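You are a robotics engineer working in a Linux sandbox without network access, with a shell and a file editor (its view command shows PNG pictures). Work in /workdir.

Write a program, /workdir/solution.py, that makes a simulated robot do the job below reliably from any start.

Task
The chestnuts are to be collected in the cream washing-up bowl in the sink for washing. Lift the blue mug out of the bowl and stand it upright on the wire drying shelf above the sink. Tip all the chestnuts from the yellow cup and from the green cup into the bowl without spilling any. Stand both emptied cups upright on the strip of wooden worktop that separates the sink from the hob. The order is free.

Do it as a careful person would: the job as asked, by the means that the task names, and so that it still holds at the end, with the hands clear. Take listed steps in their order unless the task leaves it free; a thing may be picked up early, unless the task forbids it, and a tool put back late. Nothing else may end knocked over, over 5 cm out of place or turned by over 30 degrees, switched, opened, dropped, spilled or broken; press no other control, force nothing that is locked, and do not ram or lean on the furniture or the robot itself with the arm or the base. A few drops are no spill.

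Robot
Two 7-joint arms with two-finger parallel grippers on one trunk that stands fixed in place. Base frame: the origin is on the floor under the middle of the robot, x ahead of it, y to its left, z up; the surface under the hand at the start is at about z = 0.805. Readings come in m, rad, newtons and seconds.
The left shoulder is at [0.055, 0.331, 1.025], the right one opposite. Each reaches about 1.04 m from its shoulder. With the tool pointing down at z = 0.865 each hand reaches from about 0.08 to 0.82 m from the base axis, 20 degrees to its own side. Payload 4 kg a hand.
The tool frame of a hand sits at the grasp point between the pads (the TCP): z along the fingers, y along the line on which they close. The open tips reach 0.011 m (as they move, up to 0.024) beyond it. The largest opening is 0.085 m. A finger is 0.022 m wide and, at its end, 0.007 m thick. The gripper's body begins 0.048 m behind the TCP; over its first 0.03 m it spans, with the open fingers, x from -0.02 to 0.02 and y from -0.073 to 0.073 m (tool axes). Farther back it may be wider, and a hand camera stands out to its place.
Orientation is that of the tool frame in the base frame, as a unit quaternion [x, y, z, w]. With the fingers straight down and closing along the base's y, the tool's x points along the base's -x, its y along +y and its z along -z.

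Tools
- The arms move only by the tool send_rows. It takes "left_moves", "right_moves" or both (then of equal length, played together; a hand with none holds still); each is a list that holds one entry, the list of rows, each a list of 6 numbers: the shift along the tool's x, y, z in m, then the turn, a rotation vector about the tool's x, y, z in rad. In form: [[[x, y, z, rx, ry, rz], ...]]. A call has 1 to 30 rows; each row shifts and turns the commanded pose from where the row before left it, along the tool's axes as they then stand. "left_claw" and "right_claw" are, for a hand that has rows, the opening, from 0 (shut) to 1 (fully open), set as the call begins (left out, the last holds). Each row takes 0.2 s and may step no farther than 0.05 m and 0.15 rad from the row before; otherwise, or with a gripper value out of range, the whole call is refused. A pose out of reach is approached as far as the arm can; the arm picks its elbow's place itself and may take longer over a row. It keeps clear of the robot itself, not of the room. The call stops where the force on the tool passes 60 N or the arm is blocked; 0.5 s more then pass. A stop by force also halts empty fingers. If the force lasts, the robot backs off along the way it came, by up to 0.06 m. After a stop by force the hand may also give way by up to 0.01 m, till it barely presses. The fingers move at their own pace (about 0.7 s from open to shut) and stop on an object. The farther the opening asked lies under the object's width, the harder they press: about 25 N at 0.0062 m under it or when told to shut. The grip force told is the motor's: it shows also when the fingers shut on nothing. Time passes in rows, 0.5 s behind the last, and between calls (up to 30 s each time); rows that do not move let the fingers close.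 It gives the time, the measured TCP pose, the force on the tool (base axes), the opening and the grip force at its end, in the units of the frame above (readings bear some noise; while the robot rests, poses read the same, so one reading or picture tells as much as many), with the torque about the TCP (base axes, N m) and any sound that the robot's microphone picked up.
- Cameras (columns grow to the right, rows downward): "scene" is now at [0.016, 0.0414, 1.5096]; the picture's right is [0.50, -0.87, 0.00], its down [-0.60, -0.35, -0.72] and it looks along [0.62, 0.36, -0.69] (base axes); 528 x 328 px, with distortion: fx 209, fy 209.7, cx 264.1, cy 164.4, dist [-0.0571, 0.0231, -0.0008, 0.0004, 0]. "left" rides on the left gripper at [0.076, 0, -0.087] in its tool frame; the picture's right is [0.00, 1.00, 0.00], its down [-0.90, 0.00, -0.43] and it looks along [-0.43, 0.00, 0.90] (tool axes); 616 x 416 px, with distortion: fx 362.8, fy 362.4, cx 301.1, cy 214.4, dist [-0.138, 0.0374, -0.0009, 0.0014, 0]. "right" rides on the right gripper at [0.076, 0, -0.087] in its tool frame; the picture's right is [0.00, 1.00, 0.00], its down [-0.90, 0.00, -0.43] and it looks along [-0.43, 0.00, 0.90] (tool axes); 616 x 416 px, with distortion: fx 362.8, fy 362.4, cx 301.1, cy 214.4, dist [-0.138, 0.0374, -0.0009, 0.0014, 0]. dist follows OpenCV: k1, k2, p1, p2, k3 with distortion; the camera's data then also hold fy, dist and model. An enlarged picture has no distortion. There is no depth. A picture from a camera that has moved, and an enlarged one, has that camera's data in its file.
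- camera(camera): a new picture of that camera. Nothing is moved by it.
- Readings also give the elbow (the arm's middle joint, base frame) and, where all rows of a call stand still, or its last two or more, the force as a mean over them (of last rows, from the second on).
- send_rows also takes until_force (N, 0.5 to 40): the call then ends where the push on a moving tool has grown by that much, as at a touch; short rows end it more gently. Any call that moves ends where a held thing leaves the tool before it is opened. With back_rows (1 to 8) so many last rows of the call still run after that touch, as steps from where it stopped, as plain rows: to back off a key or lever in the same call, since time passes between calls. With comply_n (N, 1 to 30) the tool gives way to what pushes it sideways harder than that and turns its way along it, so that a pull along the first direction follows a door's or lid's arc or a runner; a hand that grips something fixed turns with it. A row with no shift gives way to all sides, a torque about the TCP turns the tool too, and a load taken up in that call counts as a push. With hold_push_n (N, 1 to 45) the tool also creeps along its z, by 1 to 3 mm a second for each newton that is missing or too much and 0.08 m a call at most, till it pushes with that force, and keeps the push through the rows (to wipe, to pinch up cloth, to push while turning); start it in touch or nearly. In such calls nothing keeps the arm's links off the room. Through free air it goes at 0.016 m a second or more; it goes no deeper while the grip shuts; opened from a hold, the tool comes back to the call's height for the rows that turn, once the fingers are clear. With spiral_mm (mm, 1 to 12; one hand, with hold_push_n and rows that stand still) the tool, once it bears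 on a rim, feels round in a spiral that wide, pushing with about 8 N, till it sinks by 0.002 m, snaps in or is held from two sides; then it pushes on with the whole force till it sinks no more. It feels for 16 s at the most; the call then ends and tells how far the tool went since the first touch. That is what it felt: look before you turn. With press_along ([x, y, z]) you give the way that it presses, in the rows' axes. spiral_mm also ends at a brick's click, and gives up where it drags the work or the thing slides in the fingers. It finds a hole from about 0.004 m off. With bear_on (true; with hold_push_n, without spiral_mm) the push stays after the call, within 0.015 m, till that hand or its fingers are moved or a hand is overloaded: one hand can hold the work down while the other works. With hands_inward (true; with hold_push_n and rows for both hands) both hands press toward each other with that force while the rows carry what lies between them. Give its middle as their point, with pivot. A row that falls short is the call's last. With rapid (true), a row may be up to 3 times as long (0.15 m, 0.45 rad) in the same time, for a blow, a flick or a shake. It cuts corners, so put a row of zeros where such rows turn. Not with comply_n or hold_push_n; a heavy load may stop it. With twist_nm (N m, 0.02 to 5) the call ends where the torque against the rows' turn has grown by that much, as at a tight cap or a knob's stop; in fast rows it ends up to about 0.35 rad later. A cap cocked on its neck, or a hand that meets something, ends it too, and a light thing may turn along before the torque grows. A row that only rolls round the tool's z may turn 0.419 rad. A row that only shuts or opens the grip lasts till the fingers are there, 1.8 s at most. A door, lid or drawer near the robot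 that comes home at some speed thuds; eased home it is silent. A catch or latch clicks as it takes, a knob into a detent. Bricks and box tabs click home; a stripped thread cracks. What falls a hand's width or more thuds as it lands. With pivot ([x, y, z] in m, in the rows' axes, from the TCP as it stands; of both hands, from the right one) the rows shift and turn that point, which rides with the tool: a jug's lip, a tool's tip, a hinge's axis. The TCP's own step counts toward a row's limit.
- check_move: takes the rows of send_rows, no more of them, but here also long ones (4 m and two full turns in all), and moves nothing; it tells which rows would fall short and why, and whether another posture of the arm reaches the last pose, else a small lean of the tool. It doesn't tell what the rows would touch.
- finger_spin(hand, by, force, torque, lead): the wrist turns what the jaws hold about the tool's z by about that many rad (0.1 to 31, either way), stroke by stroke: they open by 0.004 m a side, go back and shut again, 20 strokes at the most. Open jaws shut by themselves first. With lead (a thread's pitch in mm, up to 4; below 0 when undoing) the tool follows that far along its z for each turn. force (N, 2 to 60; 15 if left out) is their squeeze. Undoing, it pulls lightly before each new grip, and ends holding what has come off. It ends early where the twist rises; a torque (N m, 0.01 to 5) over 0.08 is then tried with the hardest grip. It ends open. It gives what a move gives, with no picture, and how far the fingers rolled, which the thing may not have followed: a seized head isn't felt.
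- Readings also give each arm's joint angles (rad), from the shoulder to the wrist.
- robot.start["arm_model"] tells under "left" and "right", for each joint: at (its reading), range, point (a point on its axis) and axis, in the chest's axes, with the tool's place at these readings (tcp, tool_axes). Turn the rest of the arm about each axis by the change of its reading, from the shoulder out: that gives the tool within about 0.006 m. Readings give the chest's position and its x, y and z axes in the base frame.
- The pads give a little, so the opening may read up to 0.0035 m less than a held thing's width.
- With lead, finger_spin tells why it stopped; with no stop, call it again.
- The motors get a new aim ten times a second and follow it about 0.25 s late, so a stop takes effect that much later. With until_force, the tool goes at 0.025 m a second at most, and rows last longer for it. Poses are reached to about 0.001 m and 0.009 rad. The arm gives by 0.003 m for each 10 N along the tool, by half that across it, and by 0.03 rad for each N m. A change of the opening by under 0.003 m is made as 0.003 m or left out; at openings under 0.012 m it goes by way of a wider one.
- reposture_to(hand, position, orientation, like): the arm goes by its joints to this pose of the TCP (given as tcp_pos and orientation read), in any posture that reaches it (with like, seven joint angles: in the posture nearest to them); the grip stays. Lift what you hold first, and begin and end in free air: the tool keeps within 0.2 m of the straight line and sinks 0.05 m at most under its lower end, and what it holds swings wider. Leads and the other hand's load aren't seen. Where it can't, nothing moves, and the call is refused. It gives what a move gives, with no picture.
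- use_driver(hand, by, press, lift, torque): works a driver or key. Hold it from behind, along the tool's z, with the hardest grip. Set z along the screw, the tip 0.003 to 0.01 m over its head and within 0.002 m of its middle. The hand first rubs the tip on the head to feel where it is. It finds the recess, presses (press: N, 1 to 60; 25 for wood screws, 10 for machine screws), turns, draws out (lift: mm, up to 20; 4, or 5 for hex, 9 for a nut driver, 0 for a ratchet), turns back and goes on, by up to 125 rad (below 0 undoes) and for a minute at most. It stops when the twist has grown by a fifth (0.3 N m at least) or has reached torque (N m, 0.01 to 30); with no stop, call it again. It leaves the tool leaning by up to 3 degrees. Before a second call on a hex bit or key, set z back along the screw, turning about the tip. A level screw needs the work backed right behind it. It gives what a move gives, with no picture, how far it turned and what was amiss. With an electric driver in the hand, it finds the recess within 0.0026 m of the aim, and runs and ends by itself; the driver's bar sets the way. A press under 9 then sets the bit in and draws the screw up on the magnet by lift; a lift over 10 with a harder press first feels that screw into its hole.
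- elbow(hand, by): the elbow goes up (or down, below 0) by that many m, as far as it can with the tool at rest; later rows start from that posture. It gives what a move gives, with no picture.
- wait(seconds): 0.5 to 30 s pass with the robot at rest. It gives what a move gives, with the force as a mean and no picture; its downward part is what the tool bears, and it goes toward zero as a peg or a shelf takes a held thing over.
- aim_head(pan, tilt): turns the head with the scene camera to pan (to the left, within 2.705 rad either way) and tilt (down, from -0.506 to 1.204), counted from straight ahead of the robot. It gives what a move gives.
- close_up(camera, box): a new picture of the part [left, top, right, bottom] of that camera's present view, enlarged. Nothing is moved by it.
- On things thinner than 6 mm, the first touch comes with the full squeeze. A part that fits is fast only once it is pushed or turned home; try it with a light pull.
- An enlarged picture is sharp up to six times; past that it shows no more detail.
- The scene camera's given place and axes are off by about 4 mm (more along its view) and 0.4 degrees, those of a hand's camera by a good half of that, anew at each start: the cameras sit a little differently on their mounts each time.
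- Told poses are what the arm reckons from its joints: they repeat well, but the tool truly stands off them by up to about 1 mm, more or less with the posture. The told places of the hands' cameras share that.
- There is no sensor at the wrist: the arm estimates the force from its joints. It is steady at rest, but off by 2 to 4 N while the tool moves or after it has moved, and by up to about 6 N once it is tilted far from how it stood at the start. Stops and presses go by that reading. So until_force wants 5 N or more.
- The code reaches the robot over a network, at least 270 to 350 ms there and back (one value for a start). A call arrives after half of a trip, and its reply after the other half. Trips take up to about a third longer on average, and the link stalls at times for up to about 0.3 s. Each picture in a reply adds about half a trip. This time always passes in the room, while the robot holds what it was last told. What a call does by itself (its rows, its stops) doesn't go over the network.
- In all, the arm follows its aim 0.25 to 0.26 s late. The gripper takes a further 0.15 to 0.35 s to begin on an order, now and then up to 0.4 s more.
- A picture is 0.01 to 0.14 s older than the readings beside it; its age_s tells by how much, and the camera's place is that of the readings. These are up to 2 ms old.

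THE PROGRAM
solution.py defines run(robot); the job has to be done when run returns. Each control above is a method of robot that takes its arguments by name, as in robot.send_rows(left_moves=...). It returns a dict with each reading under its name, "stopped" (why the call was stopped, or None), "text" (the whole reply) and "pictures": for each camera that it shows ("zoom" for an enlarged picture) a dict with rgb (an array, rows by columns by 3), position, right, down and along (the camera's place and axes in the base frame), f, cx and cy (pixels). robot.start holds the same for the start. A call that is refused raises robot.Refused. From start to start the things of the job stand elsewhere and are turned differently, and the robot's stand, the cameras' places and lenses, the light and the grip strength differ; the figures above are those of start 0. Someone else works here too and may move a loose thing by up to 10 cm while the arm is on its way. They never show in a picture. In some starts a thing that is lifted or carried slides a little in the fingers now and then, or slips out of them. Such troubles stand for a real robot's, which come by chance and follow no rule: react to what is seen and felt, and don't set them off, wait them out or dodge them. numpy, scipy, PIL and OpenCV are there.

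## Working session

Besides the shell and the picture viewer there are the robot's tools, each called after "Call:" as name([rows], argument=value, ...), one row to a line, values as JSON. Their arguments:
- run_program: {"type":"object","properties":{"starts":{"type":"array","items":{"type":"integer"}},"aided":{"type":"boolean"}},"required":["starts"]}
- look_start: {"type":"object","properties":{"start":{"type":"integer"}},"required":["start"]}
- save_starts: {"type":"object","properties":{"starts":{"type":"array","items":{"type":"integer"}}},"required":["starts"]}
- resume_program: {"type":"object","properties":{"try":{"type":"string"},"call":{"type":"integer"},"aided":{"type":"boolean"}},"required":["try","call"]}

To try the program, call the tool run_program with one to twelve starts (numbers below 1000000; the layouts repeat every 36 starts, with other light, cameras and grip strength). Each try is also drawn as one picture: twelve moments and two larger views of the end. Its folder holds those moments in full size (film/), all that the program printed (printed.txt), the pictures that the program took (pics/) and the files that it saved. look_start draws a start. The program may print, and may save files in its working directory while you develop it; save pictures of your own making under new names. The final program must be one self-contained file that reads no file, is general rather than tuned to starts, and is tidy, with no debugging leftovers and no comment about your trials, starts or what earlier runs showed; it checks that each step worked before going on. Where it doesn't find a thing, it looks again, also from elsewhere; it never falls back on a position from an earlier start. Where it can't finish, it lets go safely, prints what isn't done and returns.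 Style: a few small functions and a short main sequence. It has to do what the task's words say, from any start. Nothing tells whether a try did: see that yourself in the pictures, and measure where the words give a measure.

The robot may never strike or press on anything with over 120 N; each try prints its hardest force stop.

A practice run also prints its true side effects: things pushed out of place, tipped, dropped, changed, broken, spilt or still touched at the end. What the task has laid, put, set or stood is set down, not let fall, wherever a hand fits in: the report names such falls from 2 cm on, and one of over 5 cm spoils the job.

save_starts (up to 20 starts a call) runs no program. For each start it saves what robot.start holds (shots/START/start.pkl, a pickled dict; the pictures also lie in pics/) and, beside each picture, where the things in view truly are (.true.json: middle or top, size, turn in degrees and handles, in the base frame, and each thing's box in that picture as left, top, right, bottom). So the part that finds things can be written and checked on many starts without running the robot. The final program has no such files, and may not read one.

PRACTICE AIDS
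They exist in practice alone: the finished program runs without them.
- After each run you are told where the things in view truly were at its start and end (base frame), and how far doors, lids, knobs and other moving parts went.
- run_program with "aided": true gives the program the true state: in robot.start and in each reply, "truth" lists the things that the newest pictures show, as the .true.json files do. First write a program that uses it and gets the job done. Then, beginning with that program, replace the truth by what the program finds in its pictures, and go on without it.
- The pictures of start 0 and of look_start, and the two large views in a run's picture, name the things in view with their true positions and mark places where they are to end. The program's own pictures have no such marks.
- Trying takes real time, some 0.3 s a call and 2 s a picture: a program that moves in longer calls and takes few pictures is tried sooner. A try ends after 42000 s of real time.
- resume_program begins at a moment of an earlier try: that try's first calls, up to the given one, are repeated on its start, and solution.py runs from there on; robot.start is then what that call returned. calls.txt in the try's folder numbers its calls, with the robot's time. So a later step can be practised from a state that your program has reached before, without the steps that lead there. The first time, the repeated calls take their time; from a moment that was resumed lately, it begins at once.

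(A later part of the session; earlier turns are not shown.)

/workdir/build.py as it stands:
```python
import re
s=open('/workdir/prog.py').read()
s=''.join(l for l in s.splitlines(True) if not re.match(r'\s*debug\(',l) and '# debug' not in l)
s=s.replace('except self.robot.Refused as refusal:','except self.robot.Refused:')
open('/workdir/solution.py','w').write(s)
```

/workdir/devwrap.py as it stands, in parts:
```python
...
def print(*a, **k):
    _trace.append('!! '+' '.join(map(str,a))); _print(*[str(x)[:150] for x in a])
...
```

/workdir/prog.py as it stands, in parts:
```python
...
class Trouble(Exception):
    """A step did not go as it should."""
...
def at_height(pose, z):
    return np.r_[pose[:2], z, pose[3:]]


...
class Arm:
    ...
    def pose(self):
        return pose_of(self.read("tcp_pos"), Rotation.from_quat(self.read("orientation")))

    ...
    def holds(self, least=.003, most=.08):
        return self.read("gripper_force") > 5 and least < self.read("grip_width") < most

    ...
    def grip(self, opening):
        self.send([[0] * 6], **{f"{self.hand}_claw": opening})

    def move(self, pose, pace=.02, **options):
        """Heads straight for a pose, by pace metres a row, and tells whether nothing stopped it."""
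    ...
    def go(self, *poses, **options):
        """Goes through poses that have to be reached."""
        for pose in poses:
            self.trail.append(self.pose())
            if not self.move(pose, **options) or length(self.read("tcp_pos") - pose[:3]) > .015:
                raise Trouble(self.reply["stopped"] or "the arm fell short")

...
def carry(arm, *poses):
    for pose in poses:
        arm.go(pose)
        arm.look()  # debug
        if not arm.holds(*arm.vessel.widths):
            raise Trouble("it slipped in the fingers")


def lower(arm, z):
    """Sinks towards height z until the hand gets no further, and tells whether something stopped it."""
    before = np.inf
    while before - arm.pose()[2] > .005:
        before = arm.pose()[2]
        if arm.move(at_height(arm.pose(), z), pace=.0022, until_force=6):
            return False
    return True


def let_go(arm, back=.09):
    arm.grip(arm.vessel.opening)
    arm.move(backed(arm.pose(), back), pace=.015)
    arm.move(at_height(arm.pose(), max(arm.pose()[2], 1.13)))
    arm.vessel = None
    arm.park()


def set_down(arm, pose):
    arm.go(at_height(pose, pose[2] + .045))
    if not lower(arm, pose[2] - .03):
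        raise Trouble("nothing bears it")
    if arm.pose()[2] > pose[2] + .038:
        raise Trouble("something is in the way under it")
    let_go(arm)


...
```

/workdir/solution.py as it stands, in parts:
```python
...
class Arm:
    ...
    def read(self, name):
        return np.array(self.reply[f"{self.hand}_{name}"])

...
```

View /workdir/tmp/a.png

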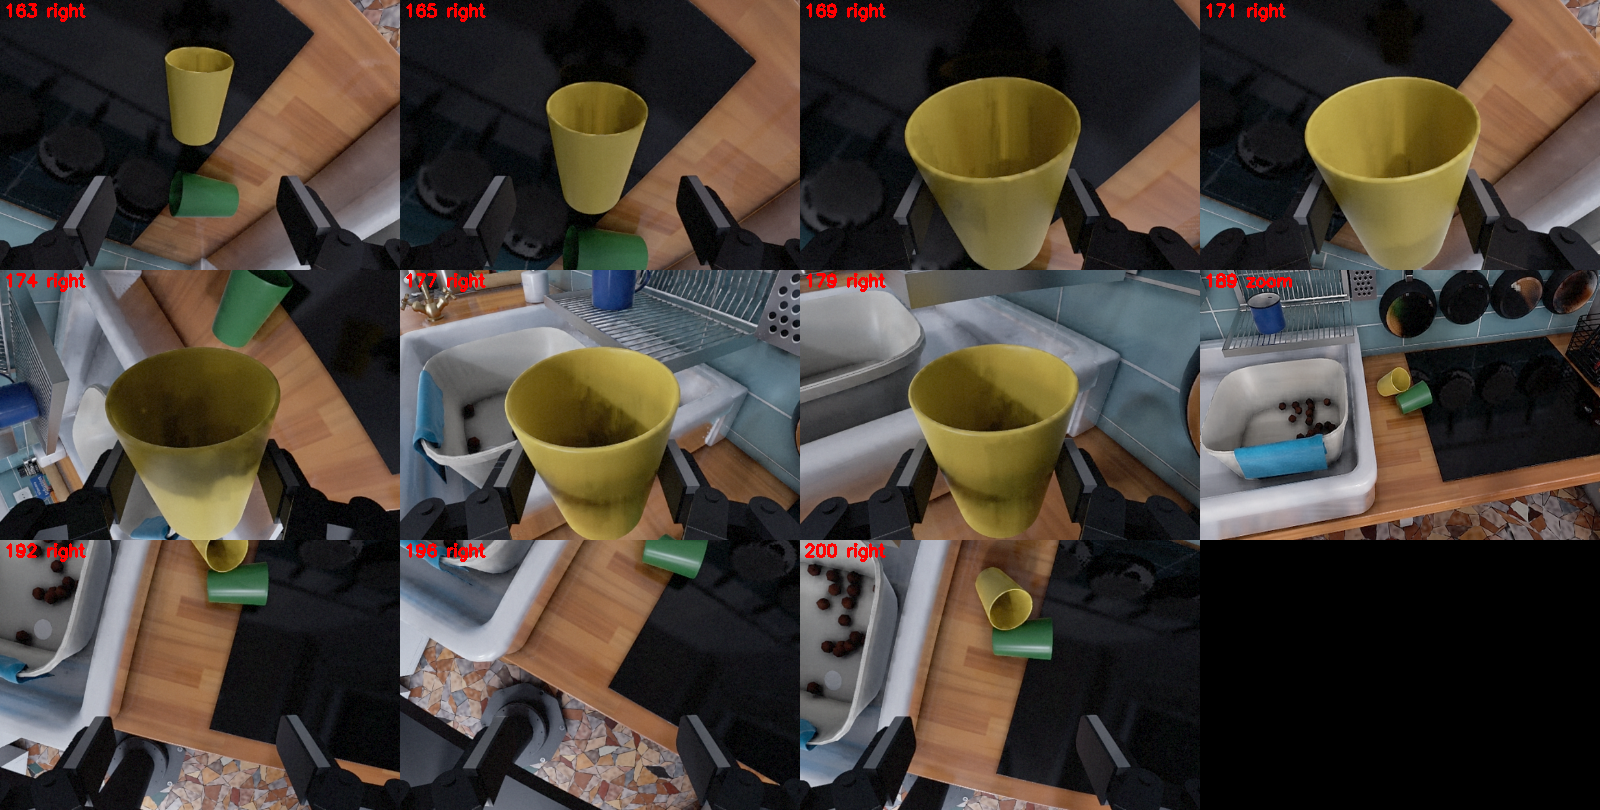

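```bash
cd /workdir && python build.py && awk 'length>120{print FILENAME":"FNR": "length}' solution.py; grep -c debug solution.py; python -c "exec(open('solution.py').read())" && md5sum solution.py && cp solution.py old/final_049.py && wc -l solution.py
```

```text
0
a480a05e74477da24e0270daf5fb19a1  solution.py
750 solution.py
```

Call:
run_program(starts=[212111,213120,214129,215138,216147,217156,218165,219174,220183,221192,222201,223210])

```text
start 212111: the program ran to its end; ended at 301 s after 135 calls; force stops 0; side effects: none; picture: runs/049_start212111/film.png
truly, at the start (base frame, m): enamel mug middle [0.47, 0.275, 0.879], turned -90.0 degrees; plastic cup middle [0.252, -0.065, 0.85], turned 6.0 degrees; washing up bowl middle [0.47, 0.29, 0.903], turned -90.0 degrees; plastic cup middle [0.42, 0.006, 0.85], turned -62.0 degrees; dish cloth middle [0.323, 0.276, 0.931], its own corners [[0.318, 0.374, 0.883], [0.315, 0.185, 0.874], [0.332, 0.179, 0.909], [0.327, 0.365, 0.9]], 15% lying open; sink rail drying shelf middle [0.685, 0.255, 1.036], turned to -0.0 degrees (shut 0.0, open 88.0); box grater middle [0.8, 0.033, 1.161], turned -90.0 degrees
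truly, at the end (base frame, m): enamel mug middle [0.675, 0.298, 1.078], turned -93.0 degrees; drying shelf top [0.7, 0.255, 1.038], turned -90.0 degrees; plastic cup middle [0.586, -0.019, 0.85], turned -39.0 degrees; washing up bowl middle [0.47, 0.29, 0.903], turned -90.0 degrees; worktop next to the sink top [0.45, -0.02, 0.8], turned -90.0 degrees; plastic cup middle [0.345, -0.019, 0.85], turned -47.0 degrees; pan rail third hook middle [0.808, -0.521, 1.287], slid to 0.0 (shut -0.04, open 0.04)
truly, parts that move: sink rail drying shelf turns from 0 (shut) to 88 (open) degrees: -0 at the start, -0 to -0 on the way, -0 at the end; brass tap spout turns from -15 (shut) to 45 (open) degrees: 3 at the start, 3 to 3 on the way, 3 at the end; brass tap hot handle turns from 0 (shut) to 120 (open) degrees: 0 at the start, 0 to 0 on the way, 0 at the end; brass tap cold handle turns from 0 (shut) to 120 (open) degrees: 0 at the start, 0 to 0 on the way, 0 at the end; sink rail drying rack slides from -30 (shut) to 0 (open) mm: 0 at the start, 0 to 0 on the way, -0 at the end; sink rail caddy slides from -90 (shut) to 40 (open) mm: -0 at the start, -0 to -0 on the way, -0 at the end; sink rail grater hook slides from -10 (shut) to 10 (open) mm: 0 at the start, 0 to 0 on the way, 0 at the end; pan rail first hook slides from -40 (shut) to 40 (open) mm: 0 at the start, 0 to 0 on the way, 0 at the end

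start 213120: the program ran to its end; ended at 298 s after 135 calls; force stops 0; side effects: none; picture: runs/049_start213120/film.png
truly, at the start (base frame, m): enamel mug middle [0.47, 0.475, 0.879], turned -90.0 degrees; drying shelf top [0.7, 0.455, 1.038], turned -90.0 degrees; plastic cup middle [0.286, 0.221, 0.85], turned -2.0 degrees; washing up bowl middle [0.47, 0.49, 0.903], turned -90.0 degrees; worktop next to the sink top [0.45, 0.18, 0.8], turned -90.0 degrees; plastic cup middle [0.415, 0.157, 0.85], turned -3.0 degrees; dish cloth middle [0.322, 0.476, 0.931], its own corners [[0.318, 0.575, 0.883], [0.315, 0.385, 0.874], [0.332, 0.379, 0.909], [0.327, 0.565, 0.9]], 15% lying open; hob front left key middle [0.375, -0.435, 0.805], slid to -0.0 (shut 0.0, open 0.002); hob minus key middle [0.335, -0.435, 0.805], slid to -0.0 (shut 0.0, open 0.002); hob back left key middle [0.425, -0.435, 0.805], slid to -0.0 (shut 0.0, open 0.002); hob front right key middle [0.375, -0.485, 0.805], slid to -0.0 (shut 0.0, open 0.002); hob plus key middle [0.335, -0.485, 0.805], slid to -0.0 (shut 0.0, open 0.002); hob back right key middle [0.425, -0.485, 0.805], slid to -0.0 (shut 0.0, open 0.002); hob power key middle [0.3, -0.485, 0.805], slid to -0.0 (shut 0.0, open 0.002); whisk middle [0.534, -0.63, 0.937], turned -90.0 degrees; wooden spatula middle [0.561, -0.649, 0.961], turned -90.0 degrees
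truly, at the end (base frame, m): enamel mug middle [0.686, 0.391, 1.078], turned -22.0 degrees; plastic cup middle [0.597, 0.171, 0.85], turned -16.0 degrees; washing up bowl middle [0.47, 0.49, 0.903], turned -90.0 degrees; plastic cup middle [0.359, 0.173, 0.85], turned -19.0 degrees; nook window handle middle [0.487, -0.808, 1.439], turned to 0.0 degrees (shut 0.0, open 90.0); shutter crank middle [0.618, -0.811, 1.554], turned to -0.0 degrees (shut 0.0, open 2880.0); pan rail fourth hook middle [0.808, -0.535, 1.29], slid to -0.0 (shut -0.04, open 0.04); whisk middle [0.534, -0.63, 0.937], turned -90.0 degrees; wooden spatula middle [0.561, -0.649, 0.961], turned -90.0 degrees; serving spoon middle [0.642, -0.647, 0.967], turned -90.0 degrees; bowl scraper middle [0.588, -0.646, 0.957], turned -90.0 degrees; nylon spatula middle [0.615, -0.653, 0.973], turned -90.0 degrees; salt grinder head middle [0.475, -0.685, 0.914], turned to -0.0 degrees (shut 0.0, open 360.0); pepper grinder head middle [0.425, -0.728, 0.914], turned to -0.0 degrees (shut 0.0, open 360.0)
truly, parts that move: hob front left key slides from 0 (shut) to 2 (open) mm: -0 at the start, -0 to -0 on the way, -0 at the end; hob minus key slides from 0 (shut) to 2 (open) mm: -0 at the start, -0 to -0 on the way, -0 at the end; hob back left key slides from 0 (shut) to 2 (open) mm: -0 at the start, -0 to -0 on the way, -0 at the end; hob front right key slides from 0 (shut) to 2 (open) mm: -0 at the start, -0 to -0 on the way, -0 at the end; hob plus key slides from 0 (shut) to 2 (open) mm: -0 at the start, -0 to -0 on the way, -0 at the end; hob back right key slides from 0 (shut) to 2 (open) mm: -0 at the start, -0 to -0 on the way, -0 at the end; hob power key slides from 0 (shut) to 2 (open) mm: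 -0 at the start, -0 to -0 on the way, -0 at the end; salt grinder head turns from 0 (shut) to 360 (open) degrees: -0 at the start, -0 to -0 on the way, -0 at the end

start 214129: the program ran to its end; ended at 298 s after 135 calls; force stops 0; side effects: none; picture: runs/049_start214129/film.png
truly, at the start (base frame, m): enamel mug middle [0.62, 0.125, 0.879], turned -90.0 degrees; plastic cup middle [0.441, -0.166, 0.85], turned -117.0 degrees; washing up bowl middle [0.62, 0.14, 0.903], turned -90.0 degrees; worktop next to the sink top [0.6, -0.17, 0.8], turned -90.0 degrees; plastic cup middle [0.591, -0.21, 0.85], turned 88.0 degrees; dish cloth middle [0.473, 0.126, 0.931], its own corners [[0.468, 0.224, 0.883], [0.465, 0.035, 0.874], [0.482, 0.029, 0.909], [0.477, 0.215, 0.9]], 15% lying open
truly, at the end (base frame, m): enamel mug middle [0.832, 0.154, 1.078], turned -36.0 degrees; drying shelf top [0.85, 0.105, 1.038], turned -90.0 degrees; plastic cup middle [0.746, -0.179, 0.85], turned -132.0 degrees; washing up bowl middle [0.62, 0.14, 0.903], turned -90.0 degrees; worktop next to the sink top [0.6, -0.17, 0.8], turned -90.0 degrees; plastic cup middle [0.597, -0.179, 0.85], turned 87.0 degrees
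truly, parts that move: brass tap spout turns from -15 (shut) to 45 (open) degrees: 3 at the start, 3 to 3 on the way, 3 at the end; brass tap hot handle turns from 0 (shut) to 120 (open) degrees: 0 at the start, 0 to 0 on the way, 0 at the end; brass tap cold handle turns from 0 (shut) to 120 (open) degrees: 0 at the start, 0 to 0 on the way, 0 at the end; kettle lid turns from 0 (shut) to 82 (open) degrees: -0 at the start, -0 to -0 on the way, -0 at the end; sink rail drying shelf turns from 0 (shut) to 88 (open) degrees: -0 at the start, -0 to -0 on the way, -0 at the end; sink rail drying rack slides from -30 (shut) to 0 (open) mm: 0 at the start, 0 to 0 on the way, -0 at the end; sink rail grater hook slides from -10 (shut) to 10 (open) mm: 0 at the start, 0 to 0 on the way, 0 at the end; sink rail caddy slides from -90 (shut) to 40 (open) mm: -0 at the start, -0 to -0 on the way, -0 at the end

start 215138: the program ran to its end; ended at 304 s after 135 calls; force stops 0; side effects: none; picture: runs/049_start215138/film.png
truly, at the start (base frame, m): enamel mug middle [0.52, 0.425, 0.879], turned -90.0 degrees; drying shelf top [0.75, 0.405, 1.038], turned -90.0 degrees; plastic cup middle [0.389, 0.17, 0.85], turned -44.0 degrees; washing up bowl middle [0.52, 0.44, 0.903], turned -90.0 degrees; worktop next to the sink top [0.5, 0.13, 0.8], turned -90.0 degrees; plastic cup middle [0.571, 0.152, 0.85], turned -103.0 degrees; dish cloth middle [0.373, 0.426, 0.931], its own corners [[0.368, 0.524, 0.883], [0.365, 0.335, 0.874], [0.382, 0.329, 0.909], [0.377, 0.515, 0.9]], 15% lying open; sink rail drying shelf middle [0.735, 0.405, 1.036], turned to -0.0 degrees (shut 0.0, open 88.0)
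truly, at the end (base frame, m): enamel mug middle [0.737, 0.346, 1.078], turned -21.0 degrees; plastic cup middle [0.376, 0.13, 0.85], turned -29.0 degrees; washing up bowl middle [0.52, 0.44, 0.903], turned -90.0 degrees; worktop next to the sink top [0.5, 0.13, 0.8], turned -90.0 degrees; plastic cup middle [0.585, 0.129, 0.85], turned -117.0 degrees; lid middle [0.428, -0.849, 1.024], turned -105.0 degrees; whisk middle [0.584, -0.68, 0.937], turned -90.0 degrees; shutter crank middle [0.667, -0.861, 1.554], turned to -0.0 degrees (shut 0.0, open 2880.0); pan rail fourth hook middle [0.857, -0.585, 1.29], slid to -0.0 (shut -0.04, open 0.04); wooden spatula middle [0.611, -0.699, 0.961], turned -90.0 degrees; bowl scraper middle [0.638, -0.696, 0.957], turned -90.0 degrees
truly, parts that move: sink rail drying shelf turns from 0 (shut) to 88 (open) degrees: -0 at the start, -0 to -0 on the way, -0 at the end; brass tap spout turns from -15 (shut) to 45 (open) degrees: 3 at the start, 3 to 3 on the way, 3 at the end; sink rail drying rack slides from -30 (shut) to 0 (open) mm: 0 at the start, 0 to 0 on the way, -0 at the end; sink rail grater hook slides from -10 (shut) to 10 (open) mm: 0 at the start, 0 to 0 on the way, 0 at the end; sink rail caddy slides from -90 (shut) to 40 (open) mm: -0 at the start, -0 to -0 on the way, -0 at the end; pan rail first hook slides from -40 (shut) to 40 (open) mm: 0 at the start, 0 to 0 on the way, 0 at the end; shutter crank turns from 0 (shut) to 2880 (open) degrees: -0 at the start, -0 to -0 on the way, -0 at the end; pan rail fourth hook slides from -40 (shut) to 40 (open) mm: -0 at the start, -0 to -0 on the way, -0 at the end

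start 216147: the program ran to its end; ended at 304 s after 135 calls; force stops 0; side effects: none; picture: runs/049_start216147/film.png
truly, at the start (base frame, m): enamel mug middle [0.47, 0.275, 0.879], turned -90.0 degrees; drying shelf top [0.7, 0.255, 1.038], turned -90.0 degrees; plastic cup middle [0.49, -0.01, 0.85], turned -21.0 degrees; washing up bowl middle [0.47, 0.29, 0.903], turned -90.0 degrees; worktop next to the sink top [0.45, -0.02, 0.8], turned -90.0 degrees; plastic cup middle [0.636, 0.028, 0.85], turned -36.0 degrees; dish cloth middle [0.323, 0.276, 0.931], its own corners [[0.318, 0.374, 0.883], [0.315, 0.185, 0.874], [0.332, 0.179, 0.909], [0.327, 0.365, 0.9]], 15% lying open; sink rail drying shelf middle [0.685, 0.255, 1.036], turned to -0.0 degrees (shut 0.0, open 88.0); pan rail first hook middle [0.809, -0.118, 1.279], slid to 0.0 (shut -0.04, open 0.04)
truly, at the end (base frame, m): enamel mug middle [0.687, 0.304, 1.078], turned -13.0 degrees; drying shelf top [0.7, 0.255, 1.038], turned -90.0 degrees; plastic cup middle [0.348, -0.018, 0.85], turned 9.0 degrees; washing up bowl middle [0.47, 0.29, 0.903], turned -90.0 degrees; worktop next to the sink top [0.45, -0.02, 0.8], turned -90.0 degrees; plastic cup middle [0.529, -0.017, 0.85], turned -37.0 degrees; pan rail third hook middle [0.808, -0.521, 1.287], slid to 0.0 (shut -0.04, open 0.04); pan rail fourth hook middle [0.807, -0.735, 1.29], slid to -0.0 (shut -0.04, open 0.04)
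truly, parts that move: sink rail drying shelf turns from 0 (shut) to 88 (open) degrees: -0 at the start, -0 to -0 on the way, -0 at the end; pan rail first hook slides from -40 (shut) to 40 (open) mm: 0 at the start, 0 to 0 on the way, 0 at the end; brass tap spout turns from -15 (shut) to 45 (open) degrees: 3 at the start, 3 to 3 on the way, 3 at the end; brass tap hot handle turns from 0 (shut) to 120 (open) degrees: 0 at the start, 0 to 0 on the way, 0 at the end; brass tap cold handle turns from 0 (shut) to 120 (open) degrees: 0 at the start, 0 to 0 on the way, 0 at the end; sink rail drying rack slides from -30 (shut) to 0 (open) mm: 0 at the start, 0 to 0 on the way, -0 at the end; sink rail caddy slides from -90 (shut) to 40 (open) mm: -0 at the start, -0 to -0 on the way, -0 at the end; sink rail grater hook slides from -10 (shut) to 10 (open) mm: 0 at the start, 0 to 0 on the way, 0 at the end

start 217156: the program ran to its end; ended at 307 s after 135 calls; force stops 0; side effects: none; picture: runs/049_start217156/film.png
truly, at the start (base frame, m): enamel mug middle [0.47, 0.175, 0.879], turned -90.0 degrees; drying shelf top [0.7, 0.155, 1.038], turned -90.0 degrees; plastic cup middle [0.281, -0.171, 0.85], turned 71.0 degrees; washing up bowl middle [0.47, 0.19, 0.903], turned -90.0 degrees; worktop next to the sink top [0.45, -0.12, 0.8], turned -90.0 degrees; plastic cup middle [0.488, -0.105, 0.85], turned 48.0 degrees; dish cloth middle [0.323, 0.176, 0.931], its own corners [[0.318, 0.274, 0.883], [0.315, 0.085, 0.874], [0.332, 0.079, 0.909], [0.327, 0.265, 0.9]], 15% lying open; sink rail drying shelf middle [0.685, 0.155, 1.036], turned to -0.0 degrees (shut 0.0, open 88.0)
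truly, at the end (base frame, m): enamel mug middle [0.68, 0.202, 1.078], turned -71.0 degrees; drying shelf top [0.7, 0.155, 1.038], turned -90.0 degrees; plastic cup middle [0.323, -0.124, 0.85], turned 56.0 degrees; washing up bowl middle [0.47, 0.19, 0.903], turned -90.0 degrees; worktop next to the sink top [0.45, -0.12, 0.8], turned -90.0 degrees; plastic cup middle [0.504, -0.125, 0.85], turned 48.0 degrees; pan rail third hook middle [0.808, -0.621, 1.287], slid to 0.0 (shut -0.04, open 0.04)
truly, parts that move: sink rail drying shelf turns from 0 (shut) to 88 (open) degrees: -0 at the start, -0 to -0 on the way, -0 at the end; brass tap spout turns from -15 (shut) to 45 (open) degrees: 3 at the start, 3 to 3 on the way, 3 at the end; brass tap cold handle turns from 0 (shut) to 120 (open) degrees: 0 at the start, 0 to 0 on the way, 0 at the end; pan rail third hook slides from -40 (shut) to 40 (open) mm: 0 at the start, 0 to 0 on the way, 0 at the end; brass tap hot handle turns from 0 (shut) to 120 (open) degrees: 0 at the start, 0 to 0 on the way, 0 at the end; pan rail second hook slides from -40 (shut) to 40 (open) mm: -0 at the start, -0 to -0 on the way, -0 at the end; sink rail drying rack slides from -30 (shut) to 0 (open) mm: 0 at the start, 0 to 0 on the way, -0 at the end; sink rail caddy slides from -90 (shut) to 40 (open) mm: -0 at the start, -0 to -0 on the way, -0 at the end

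start 218165: the program ran to its end; ended at 298 s after 135 calls; force stops 0; side effects: none; picture: runs/049_start218165/film.png
truly, at the start (base frame, m): enamel mug middle [0.57, 0.125, 0.879], turned -90.0 degrees; drying shelf top [0.8, 0.105, 1.038], turned -90.0 degrees; plastic cup middle [0.395, -0.153, 0.85], turned 116.0 degrees; washing up bowl middle [0.57, 0.14, 0.903], turned -90.0 degrees; worktop next to the sink top [0.55, -0.17, 0.8], turned -90.0 degrees; plastic cup middle [0.565, -0.162, 0.85], turned 121.0 degrees; dish cloth middle [0.422, 0.126, 0.931], its own corners [[0.418, 0.225, 0.883], [0.415, 0.035, 0.874], [0.432, 0.029, 0.909], [0.427, 0.215, 0.9]], 15% lying open
truly, at the end (base frame, m): enamel mug middle [0.776, 0.158, 1.078], turned -39.0 degrees; drying shelf top [0.8, 0.105, 1.038], turned -90.0 degrees; plastic cup middle [0.418, -0.172, 0.85], turned 102.0 degrees; washing up bowl middle [0.57, 0.14, 0.903], turned -90.0 degrees; worktop next to the sink top [0.55, -0.17, 0.8], turned -90.0 degrees; plastic cup middle [0.599, -0.171, 0.85], turned 107.0 degrees
truly, parts that move: brass tap spout turns from -15 (shut) to 45 (open) degrees: 3 at the start, 3 to 3 on the way, 3 at the end; brass tap hot handle turns from 0 (shut) to 120 (open) degrees: 0 at the start, 0 to 0 on the way, 0 at the end; brass tap cold handle turns from 0 (shut) to 120 (open) degrees: 0 at the start, 0 to 0 on the way, 0 at the end; sink rail drying shelf turns from 0 (shut) to 88 (open) degrees: -0 at the start, -0 to -0 on the way, -0 at the end; sink rail drying rack slides from -30 (shut) to 0 (open) mm: 0 at the start, 0 to 0 on the way, -0 at the end; sink rail grater hook slides from -10 (shut) to 10 (open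) mm: 0 at the start, 0 to 0 on the way, 0 at the end; sink rail caddy slides from -90 (shut) to 40 (open) mm: -0 at the start, -0 to -0 on the way, -0 at the end; pan rail first hook slides from -40 (shut) to 40 (open) mm: 0 at the start, 0 to 0 on the way, 0 at the end

start 219174: the program ran to its end; ended at 292 s after 135 calls; force stops 0; side effects: none; picture: runs/049_start219174/film.png
truly, at the start (base frame, m): enamel mug middle [0.62, 0.125, 0.879], turned -90.0 degrees; drying shelf top [0.85, 0.105, 1.038], turned -90.0 degrees; plastic cup middle [0.58, -0.176, 0.85], turned 21.0 degrees; washing up bowl middle [0.62, 0.14, 0.903], turned -90.0 degrees; plastic cup middle [0.7, -0.186, 0.85], turned -66.0 degrees; dish cloth middle [0.473, 0.126, 0.931], its own corners [[0.468, 0.224, 0.883], [0.465, 0.035, 0.874], [0.482, 0.029, 0.909], [0.477, 0.215, 0.9]], 15% lying open
truly, at the end (base frame, m): enamel mug middle [0.828, 0.158, 1.078], turned -39.0 degrees; drying shelf top [0.85, 0.105, 1.038], turned -90.0 degrees; plastic cup middle [0.494, -0.171, 0.85], turned 50.0 degrees; washing up bowl middle [0.62, 0.14, 0.903], turned -90.0 degrees; plastic cup middle [0.674, -0.172, 0.85], turned -67.0 degrees
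truly, parts that move: brass tap spout turns from -15 (shut) to 45 (open) degrees: 3 at the start, 3 to 3 on the way, 3 at the end; brass tap hot handle turns from 0 (shut) to 120 (open) degrees: 0 at the start, 0 to 0 on the way, 0 at the end; brass tap cold handle turns from 0 (shut) to 120 (open) degrees: 0 at the start, 0 to 0 on the way, 0 at the end; kettle lid turns from 0 (shut) to 82 (open) degrees: -0 at the start, -0 to -0 on the way, -0 at the end; sink rail drying shelf turns from 0 (shut) to 88 (open) degrees: -0 at the start, -0 to -0 on the way, -0 at the end; sink rail drying rack slides from -30 (shut) to 0 (open) mm: 0 at the start, 0 to 0 on the way, -0 at the end; sink rail grater hook slides from -10 (shut) to 10 (open) mm: 0 at the start, 0 to 0 on the way, 0 at the end; sink rail caddy slides from -90 (shut) to 40 (open) mm: -0 at the start, -0 to -0 on the way, -0 at the end

start 220183: the program ran to its end; ended at 294 s after 135 calls; force stops 0; side effects: none; picture: runs/049_start220183/film.png
truly, at the start (base frame, m): enamel mug middle [0.62, 0.175, 0.879], turned -90.0 degrees; drying shelf top [0.85, 0.155, 1.038], turned -90.0 degrees; plastic cup middle [0.401, -0.109, 0.85], turned 174.0 degrees; washing up bowl middle [0.62, 0.19, 0.903], turned -90.0 degrees; worktop next to the sink top [0.6, -0.12, 0.8], turned -90.0 degrees; plastic cup middle [0.744, -0.157, 0.85], turned 43.0 degrees; dish cloth middle [0.473, 0.176, 0.931], its own corners [[0.468, 0.274, 0.883], [0.465, 0.085, 0.874], [0.482, 0.079, 0.909], [0.477, 0.265, 0.9]], 15% lying open
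truly, at the end (base frame, m): enamel mug middle [0.827, 0.208, 1.078], turned -41.0 degrees; drying shelf top [0.85, 0.155, 1.038], turned -90.0 degrees; plastic cup middle [0.468, -0.126, 0.85], turned 179.0 degrees; washing up bowl middle [0.62, 0.19, 0.903], turned -90.0 degrees; worktop next to the sink top [0.6, -0.12, 0.8], turned -90.0 degrees; plastic cup middle [0.674, -0.133, 0.85], turned 60.0 degrees
truly, parts that move: brass tap spout turns from -15 (shut) to 45 (open) degrees: 3 at the start, 3 to 3 on the way, 3 at the end; brass tap hot handle turns from 0 (shut) to 120 (open) degrees: 0 at the start, 0 to 0 on the way, 0 at the end; brass tap cold handle turns from 0 (shut) to 120 (open) degrees: 0 at the start, 0 to 0 on the way, 0 at the end; sink rail drying shelf turns from 0 (shut) to 88 (open) degrees: -0 at the start, -0 to -0 on the way, -0 at the end; sink rail drying rack slides from -30 (shut) to 0 (open) mm: 0 at the start, 0 to 0 on the way, -0 at the end; sink rail grater hook slides from -10 (shut) to 10 (open) mm: 0 at the start, 0 to 0 on the way, 0 at the end; sink rail caddy slides from -90 (shut) to 40 (open) mm: -0 at the start, -0 to -0 on the way, -0 at the end; pan rail first hook slides from -40 (shut) to 40 (open) mm: 0 at the start, 0 to 0 on the way, 0 at the end

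start 221192: the program ran to its end; ended at 1443 s after 681 calls; force stops 0; side effects: plastic beaker is still touched; plastic beaker was dropped, not set down; picture: runs/049_start221192/film.png
truly, at the start (base frame, m): enamel mug middle [0.47, 0.175, 0.879], turned -90.0 degrees; drying shelf top [0.7, 0.155, 1.038], turned -90.0 degrees; plastic cup middle [0.321, -0.111, 0.85], turned 144.0 degrees; washing up bowl middle [0.47, 0.19, 0.903], turned -90.0 degrees; worktop next to the sink top [0.45, -0.12, 0.8], turned -90.0 degrees; plastic cup middle [0.642, -0.104, 0.85], turned -73.0 degrees; dish cloth middle [0.323, 0.176, 0.931], its own corners [[0.318, 0.274, 0.883], [0.315, 0.085, 0.874], [0.332, 0.079, 0.909], [0.327, 0.265, 0.9]], 15% lying open; sink rail drying shelf middle [0.685, 0.155, 1.036], turned to -0.0 degrees (shut 0.0, open 88.0)
truly, at the end (base frame, m): enamel mug middle [0.683, 0.208, 1.078], turned -57.0 degrees; drying shelf top [0.7, 0.155, 1.038], turned -90.0 degrees; plastic cup middle [0.195, -0.132, 0.742], turned 13.0 degrees; washing up bowl middle [0.47, 0.19, 0.903], turned -90.0 degrees; worktop next to the sink top [0.45, -0.12, 0.8], turned -90.0 degrees; plastic cup middle [0.599, -0.118, 0.85], turned -78.0 degrees; pan rail third hook middle [0.808, -0.621, 1.287], slid to 0.0 (shut -0.04, open 0.04); pan rail second hook middle [0.808, -0.424, 1.284], slid to -0.0 (shut -0.04, open 0.04)
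truly, parts that move: sink rail drying shelf turns from 0 (shut) to 88 (open) degrees: -0 at the start, -0 to -0 on the way, -0 at the end; brass tap spout turns from -15 (shut) to 45 (open) degrees: 3 at the start, 3 to 3 on the way, 3 at the end; brass tap cold handle turns from 0 (shut) to 120 (open) degrees: 0 at the start, 0 to 0 on the way, 0 at the end; brass tap hot handle turns from 0 (shut) to 120 (open) degrees: 0 at the start, 0 to 0 on the way, 0 at the end; pan rail second hook slides from -40 (shut) to 40 (open) mm: -0 at the start, -0 to -0 on the way, -0 at the end; sink rail drying rack slides from -30 (shut) to 0 (open) mm: 0 at the start, 0 to 0 on the way, -0 at the end; sink rail caddy slides from -90 (shut) to 40 (open) mm: -0 at the start, -0 to -0 on the way, -0 at the end; sink rail grater hook slides from -10 (shut) to 10 (open) mm: 0 at the start, 0 to 0 on the way, 0 at the end
yellow cup: nothing bears it
yellow cup: the yellow cup is not to be seen
yellow cup: the yellow cup is not to be seen
yellow cup: the yellow cup is not to be seen
yellow cup: the yellow cup is not to be seen
yellow cup: the yellow cup is not to be seen
yellow cup: the yellow cup is not to be seen
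yellow cup: the yellow cup is not to be seen
Not done: yellow cup

start 222201: the program ran to its end; ended at 298 s after 135 calls; force stops 0; side effects: none; picture: runs/049_start222201/film.png
truly, at the start (base frame, m): enamel mug middle [0.47, 0.475, 0.879], turned -90.0 degrees; drying shelf top [0.7, 0.455, 1.038], turned -90.0 degrees; plastic cup middle [0.272, 0.207, 0.85], turned 63.0 degrees; washing up bowl middle [0.47, 0.49, 0.903], turned -90.0 degrees; worktop next to the sink top [0.45, 0.18, 0.8], turned -90.0 degrees; plastic cup middle [0.437, 0.219, 0.85], turned -142.0 degrees; dish cloth middle [0.323, 0.476, 0.931], its own corners [[0.318, 0.574, 0.883], [0.315, 0.385, 0.874], [0.332, 0.379, 0.909], [0.327, 0.565, 0.9]], 15% lying open; sink rail drying shelf middle [0.685, 0.455, 1.036], turned to -0.0 degrees (shut 0.0, open 88.0); pan rail first hook middle [0.809, 0.082, 1.279], slid to 0.0 (shut -0.04, open 0.04)
truly, at the end (base frame, m): enamel mug middle [0.686, 0.391, 1.078], turned -17.0 degrees; plastic cup middle [0.587, 0.186, 0.85], turned 26.0 degrees; washing up bowl middle [0.47, 0.49, 0.903], turned -90.0 degrees; worktop next to the sink top [0.45, 0.18, 0.8], turned -90.0 degrees; plastic cup middle [0.314, 0.184, 0.85], turned -111.0 degrees; nook window handle middle [0.487, -0.808, 1.439], turned to 0.0 degrees (shut 0.0, open 90.0); shutter crank middle [0.617, -0.811, 1.554], turned to -0.0 degrees (shut 0.0, open 2880.0); pan rail fourth hook middle [0.807, -0.535, 1.29], slid to -0.0 (shut -0.04, open 0.04); whisk middle [0.534, -0.63, 0.937], turned -90.0 degrees; wooden spatula middle [0.561, -0.649, 0.961], turned -90.0 degrees; serving spoon middle [0.642, -0.647, 0.967], turned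 -90.0 degrees; bowl scraper middle [0.588, -0.646, 0.957], turned -90.0 degrees; nylon spatula middle [0.615, -0.653, 0.973], turned -90.0 degrees; salt grinder head middle [0.475, -0.685, 0.914], turned to -0.0 degrees (shut 0.0, open 360.0); pepper grinder head middle [0.425, -0.728, 0.914], turned to -0.0 degrees (shut 0.0, open 360.0)
truly, parts that move: sink rail drying shelf turns from 0 (shut) to 88 (open) degrees: -0 at the start, -0 to -0 on the way, -0 at the end; pan rail first hook slides from -40 (shut) to 40 (open) mm: 0 at the start, 0 to 0 on the way, 0 at the end; brass tap spout turns from -15 (shut) to 45 (open) degrees: 3 at the start, 3 to 3 on the way, 3 at the end; sink rail drying rack slides from -30 (shut) to 0 (open) mm: 0 at the start, 0 to 0 on the way, -0 at the end; sink rail grater hook slides from -10 (shut) to 10 (open) mm: 0 at the start, 0 to 0 on the way, 0 at the end; sink rail caddy slides from -90 (shut) to 40 (open) mm: -0 at the start, -0 to -0 on the way, -0 at the end; nook window handle turns from 0 (shut) to 90 (open) degrees: 0 at the start, 0 to 0 on the way, 0 at the end; shutter crank turns from 0 (shut) to 2880 (open) degrees: -0 at the start, -0 to -0 on the way, -0 at the end

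start 223210: the program ran to its end; ended at 377 s after 172 calls; force stops 0; side effects: none; picture: runs/049_start223210/film.png
truly, at the start (base frame, m): enamel mug middle [0.62, 0.075, 0.879], turned -90.0 degrees; plastic cup middle [0.413, -0.26, 0.85], turned -60.0 degrees; washing up bowl middle [0.62, 0.09, 0.903], turned -90.0 degrees; worktop next to the sink top [0.6, -0.22, 0.8], turned -90.0 degrees; plastic cup middle [0.639, -0.221, 0.85], turned 136.0 degrees; dish cloth middle [0.473, 0.076, 0.931], its own corners [[0.468, 0.174, 0.883], [0.465, -0.015, 0.874], [0.482, -0.021, 0.909], [0.477, 0.165, 0.9]], 15% lying open
truly, at the end (base frame, m): enamel mug middle [0.837, 0.095, 1.078], turned -36.0 degrees; drying shelf top [0.85, 0.055, 1.038], turned -90.0 degrees; plastic cup middle [0.467, -0.212, 0.85], turned -63.0 degrees; washing up bowl middle [0.62, 0.09, 0.903], turned -90.0 degrees; worktop next to the sink top [0.6, -0.22, 0.8], turned -90.0 degrees; plastic cup middle [0.651, -0.217, 0.85], turned 116.0 degrees
truly, parts that move: brass tap spout turns from -15 (shut) to 45 (open) degrees: 3 at the start, 3 to 3 on the way, 3 at the end; brass tap hot handle turns from 0 (shut) to 120 (open) degrees: 0 at the start, 0 to 0 on the way, 0 at the end; kettle lid turns from 0 (shut) to 82 (open) degrees: -0 at the start, -0 to -0 on the way, -0 at the end; brass tap cold handle turns from 0 (shut) to 120 (open) degrees: 0 at the start, 0 to 0 on the way, 0 at the end; sink rail drying shelf turns from 0 (shut) to 88 (open) degrees: -0 at the start, -0 to -0 on the way, -0 at the end; sink rail drying rack slides from -30 (shut) to 0 (open) mm: 0 at the start, 0 to 0 on the way, -0 at the end; sink rail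 grater hook slides from -10 (shut) to 10 (open) mm: 0 at the start, 0 to 0 on the way, 0 at the end; sink rail caddy slides from -90 (shut) to 40 (open) mm: -0 at the start, -0 to -0 on the way, -0 at the end
blue mug: stopped in row 5 (left hand): the held thing left the tool; the commanded pose is now the measured one
```

```bash
cd /workdir && sed -n 50,95p runs/049_start221192/calls.txt | cut -c1-110 | tr '\n' ';'; echo; ls runs/049_start221192; ls runs/049_start221192/pics | grep png | sed -n 18,36p | tr '\n' ' '; cat runs/049_start221192/printed.txt | head -3
```

```text
50 111.0 s send_rows;51 111.3 s camera;52 114.5 s send_rows;53 114.9 s camera;54 119.6 s send_rows;55 119.9 s camera;56 122.3 s send_rows;57 124.3 s send_rows;58 126.5 s send_rows;59 128.2 s aim_head;60 128.6 s camera;61 133.4 s send_rows;62 134.8 s aim_head;63 135.2 s camera;64 142.3 s send_rows;65 147.0 s send_rows;66 149.0 s wait;67 155.8 s send_rows;68 160.7 s send_rows;69 161.1 s camera;70 162.6 s aim_head;71 162.9 s camera;72 167.8 s send_rows;73 169.8 s send_rows;74 171.2 s send_rows;75 173.2 s send_rows;76 179.9 s send_rows;77 182.0 s send_rows;78 184.3 s send_rows;79 187.6 s send_rows;80 193.5 s reposture_to;81 195.3 s aim_head;82 195.7 s camera;83 196.2 s close_up;84 199.4 s reposture_to;85 200.4 s send_rows;86 200.9 s camera;87 204.0 s reposture_to;88 210.5 s reposture_to;89 211.6 s send_rows;90 212.0 s camera;91 218.4 s reposture_to;92 222.1 s reposture_to;93 223.1 s send_rows;94 223.5 s camera;95 226.9 s reposture_to;
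calls.txt
film
film.png
pics
printed.txt
solution.py
056_zoom.png 058_scene.png 059_zoom.png 063_right.png 065_right.png 068_right.png 074_scene.png 077_scene.png 085_right.png 087_scene.png 101_scene.png 102_zoom.png 105_right.png 110_right.png 115_right.png 118_scene.png 120_scene.png 122_scene.png 123_zoom.png yellow cup: nothing bears it
yellow cup: the yellow cup is not to be seen
yellow cup: the yellow cup is not to be seen
```

View /workdir/runs/049_start221192/film.png

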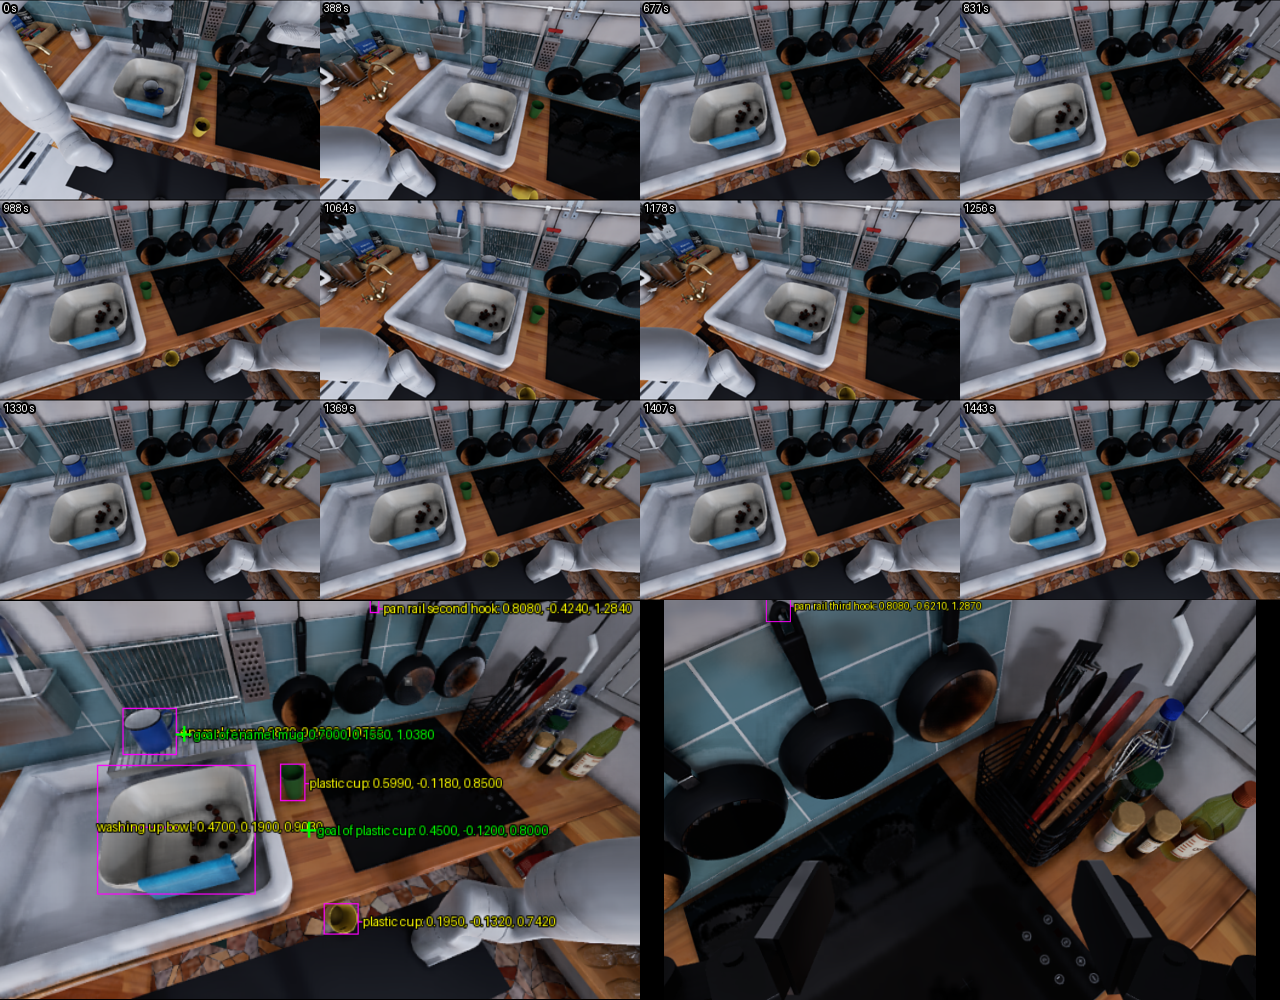

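```bash
cd /workdir && cat > solution.py <<'EOF'
def run(robot):
    s=robot.start
    print({k:s[k] for k in ("stopped","right_tcp_pos","right_grip_width","right_gripper_force")})
    robot.camera(camera="right")
    robot.camera(camera="scene")
EOF
```

```text
(no output)
```

Call:
resume_program(try="049_start221192", call=75)

```text
start 221192: the program ran to its end; ended at 180 s after 2 calls; force stops 0; side effects: plastic beaker tipped; picture: runs/050_start221192/film.png
truly, at the start (base frame, m): enamel mug middle [0.47, 0.175, 0.879], turned -90.0 degrees; drying shelf top [0.7, 0.155, 1.038], turned -90.0 degrees; plastic cup middle [0.321, -0.111, 0.85], turned 144.0 degrees; washing up bowl middle [0.47, 0.19, 0.903], turned -90.0 degrees; worktop next to the sink top [0.45, -0.12, 0.8], turned -90.0 degrees; plastic cup middle [0.642, -0.104, 0.85], turned -73.0 degrees; dish cloth middle [0.323, 0.176, 0.931], its own corners [[0.318, 0.274, 0.883], [0.315, 0.085, 0.874], [0.332, 0.079, 0.909], [0.327, 0.265, 0.9]], 15% lying open; sink rail drying shelf middle [0.685, 0.155, 1.036], turned to -0.0 degrees (shut 0.0, open 88.0)
truly, at the end (base frame, m): enamel mug middle [0.683, 0.208, 1.078], turned -57.0 degrees; drying shelf top [0.7, 0.155, 1.038], turned -90.0 degrees; plastic cup middle [0.231, -0.185, 0.833], turned -87.0 degrees; washing up bowl middle [0.47, 0.19, 0.903], turned -90.0 degrees; worktop next to the sink top [0.45, -0.12, 0.8], turned -90.0 degrees; plastic cup middle [0.642, -0.104, 0.85], turned -73.0 degrees; brass tap spout middle [0.334, 0.68, 1.133], turned to 3.0 degrees (shut -15.0, open 45.0); dish cloth middle [0.322, 0.176, 0.931], its own corners [[0.318, 0.274, 0.883], [0.315, 0.085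, 0.874], [0.332, 0.079, 0.909], [0.327, 0.265, 0.9]], 16% lying open; brass tap hot handle middle [0.26, 0.774, 0.997], turned to 0.0 degrees (shut 0.0, open 120.0); brass tap cold handle middle [0.398, 0.774, 0.997], turned to 0.0 degrees (shut 0.0, open 120.0)
truly, parts that move: sink rail drying shelf turns from 0 (shut) to 88 (open) degrees: -0 at the start, -0 to -0 on the way, -0 at the end; brass tap spout turns from -15 (shut) to 45 (open) degrees: 3 at the start, 3 to 3 on the way, 3 at the end; brass tap cold handle turns from 0 (shut) to 120 (open) degrees: 0 at the start, 0 to 0 on the way, 0 at the end; sink rail drying rack slides from -30 (shut) to 0 (open) mm: 0 at the start, 0 to 0 on the way, -0 at the end; sink rail caddy slides from -90 (shut) to 40 (open) mm: -0 at the start, -0 to -0 on the way, -0 at the end; brass tap hot handle turns from 0 (shut) to 120 (open) degrees: 0 at the start, 0 to 0 on the way, 0 at the end
{'stopped': None, 'right_tcp_pos': [0.3577, -0.1222, 0.8529], 'right_grip_width': 0.0, 'right_gripper_force': 30.4}
```

```bash
cd /workdir && cp old/final_049.py solution.py; ls runs/050_start221192/pics | tail -6
```

```text
099_right.json
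099_right.png
100_scene.json
100_scene.png
```

```bash
cd /workdir && cp prog.py old/prog_049.py && python - <<'EOF'
s=open('prog.py').read()
def rep(a,b):
    global s
    assert s.count(a)==1,a
    s=s.replace(a,b)
rep('''    """Sinks towards height z until the hand gets no further, and tells whether something stopped it."""
    before = np.inf
    while before - arm.pose()[2] > .005:
''','''    """Sinks towards height z until the hand gets no further or is empty, and tells whether it stopped short."""
    before = np.inf
    while arm.holds() and before - arm.pose()[2] > .005:
''')
rep('''def let_go(arm, back=.09):
    arm.grip(arm.vessel.opening)
''','''def let_go(arm, back=.09):
    """Opens the fingers, only a little if they have shut on nothing, backs out and parks the arm."""
    arm.grip(min(arm.vessel.opening, .4 + float(arm.read("grip_width")) / .085))
''')
rep('''    arm.go(at_height(pose, pose[2] + .045))
    if not lower(arm, pose[2] - .03):
        raise Trouble("nothing bears it")
''','''    carry(arm, at_height(pose, pose[2] + .045))
    borne = lower(arm, pose[2] - .03)
    if not arm.holds():
        raise Trouble("it slipped out of the fingers")
    if not borne:
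        raise Trouble("nothing bears it")
''')
open('prog.py','w').write(s)
EOF
sed -n 20,34p runs/049_start223210/calls.txt | cut -c1-60 | tr '\n' ';'; echo
echo "grip readings at the touch-down in earlier traces:"; grep -h " lower " runs/039*/trace.txt runs/04[0-3]*/trace.txt | grep -oE "w0\.[0-9]+ g[0-9.]+" | sed 's/[wg]//g' | awk '{k=($1<.03)?"mug":"cup"; if(!(k in n)||$1<a[k])a[k]=$1; if($1>b[k])b[k]=$1; if(!(k in n)||$2<f[k])f[k]=$2; n[k]++} END{for(k in n)print k,n[k],a[k],b[k],f[k]}'
cat > inject2.py <<'EOF'

# ---- harness: lets each vessel fall once while it is being lowered
_lower=lower; _dropped=set()
def lower(arm,z):
    if arm.vessel not in _dropped:
        _dropped.add(arm.vessel); arm.move(arm.pose()-(0,0,.004,0,0,0)); arm.grip(arm.vessel.opening); arm.grip(0)
        print('staged drop',arm.vessel.name,arm.read('grip_width'),arm.pose().round(3))
    return _lower(arm,z)
EOF
cat prog.py inject2.py devwrap.py > solution.py; python -c "exec(open('solution.py').read())"
```

```text
20 51.3 s reposture_to;21 53.0 s send_rows;22 53.3 s camera;23 56.2 s send_rows;24 56.6 s camera;25 61.2 s send_rows;26 61.6 s camera;27 63.8 s send_rows;28 65.9 s send_rows;29 67.5 s send_rows;30 70.0 s send_rows;31 71.0 s send_rows;32 73.0 s send_rows;33 76.2 s reposture_to;34 77.8 s aim_head;
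grip readings at the touch-down in earlier traces:
cup 71 0.0645 0.0712 20.3
mug 36 0.0067 0.0151 21.5
```

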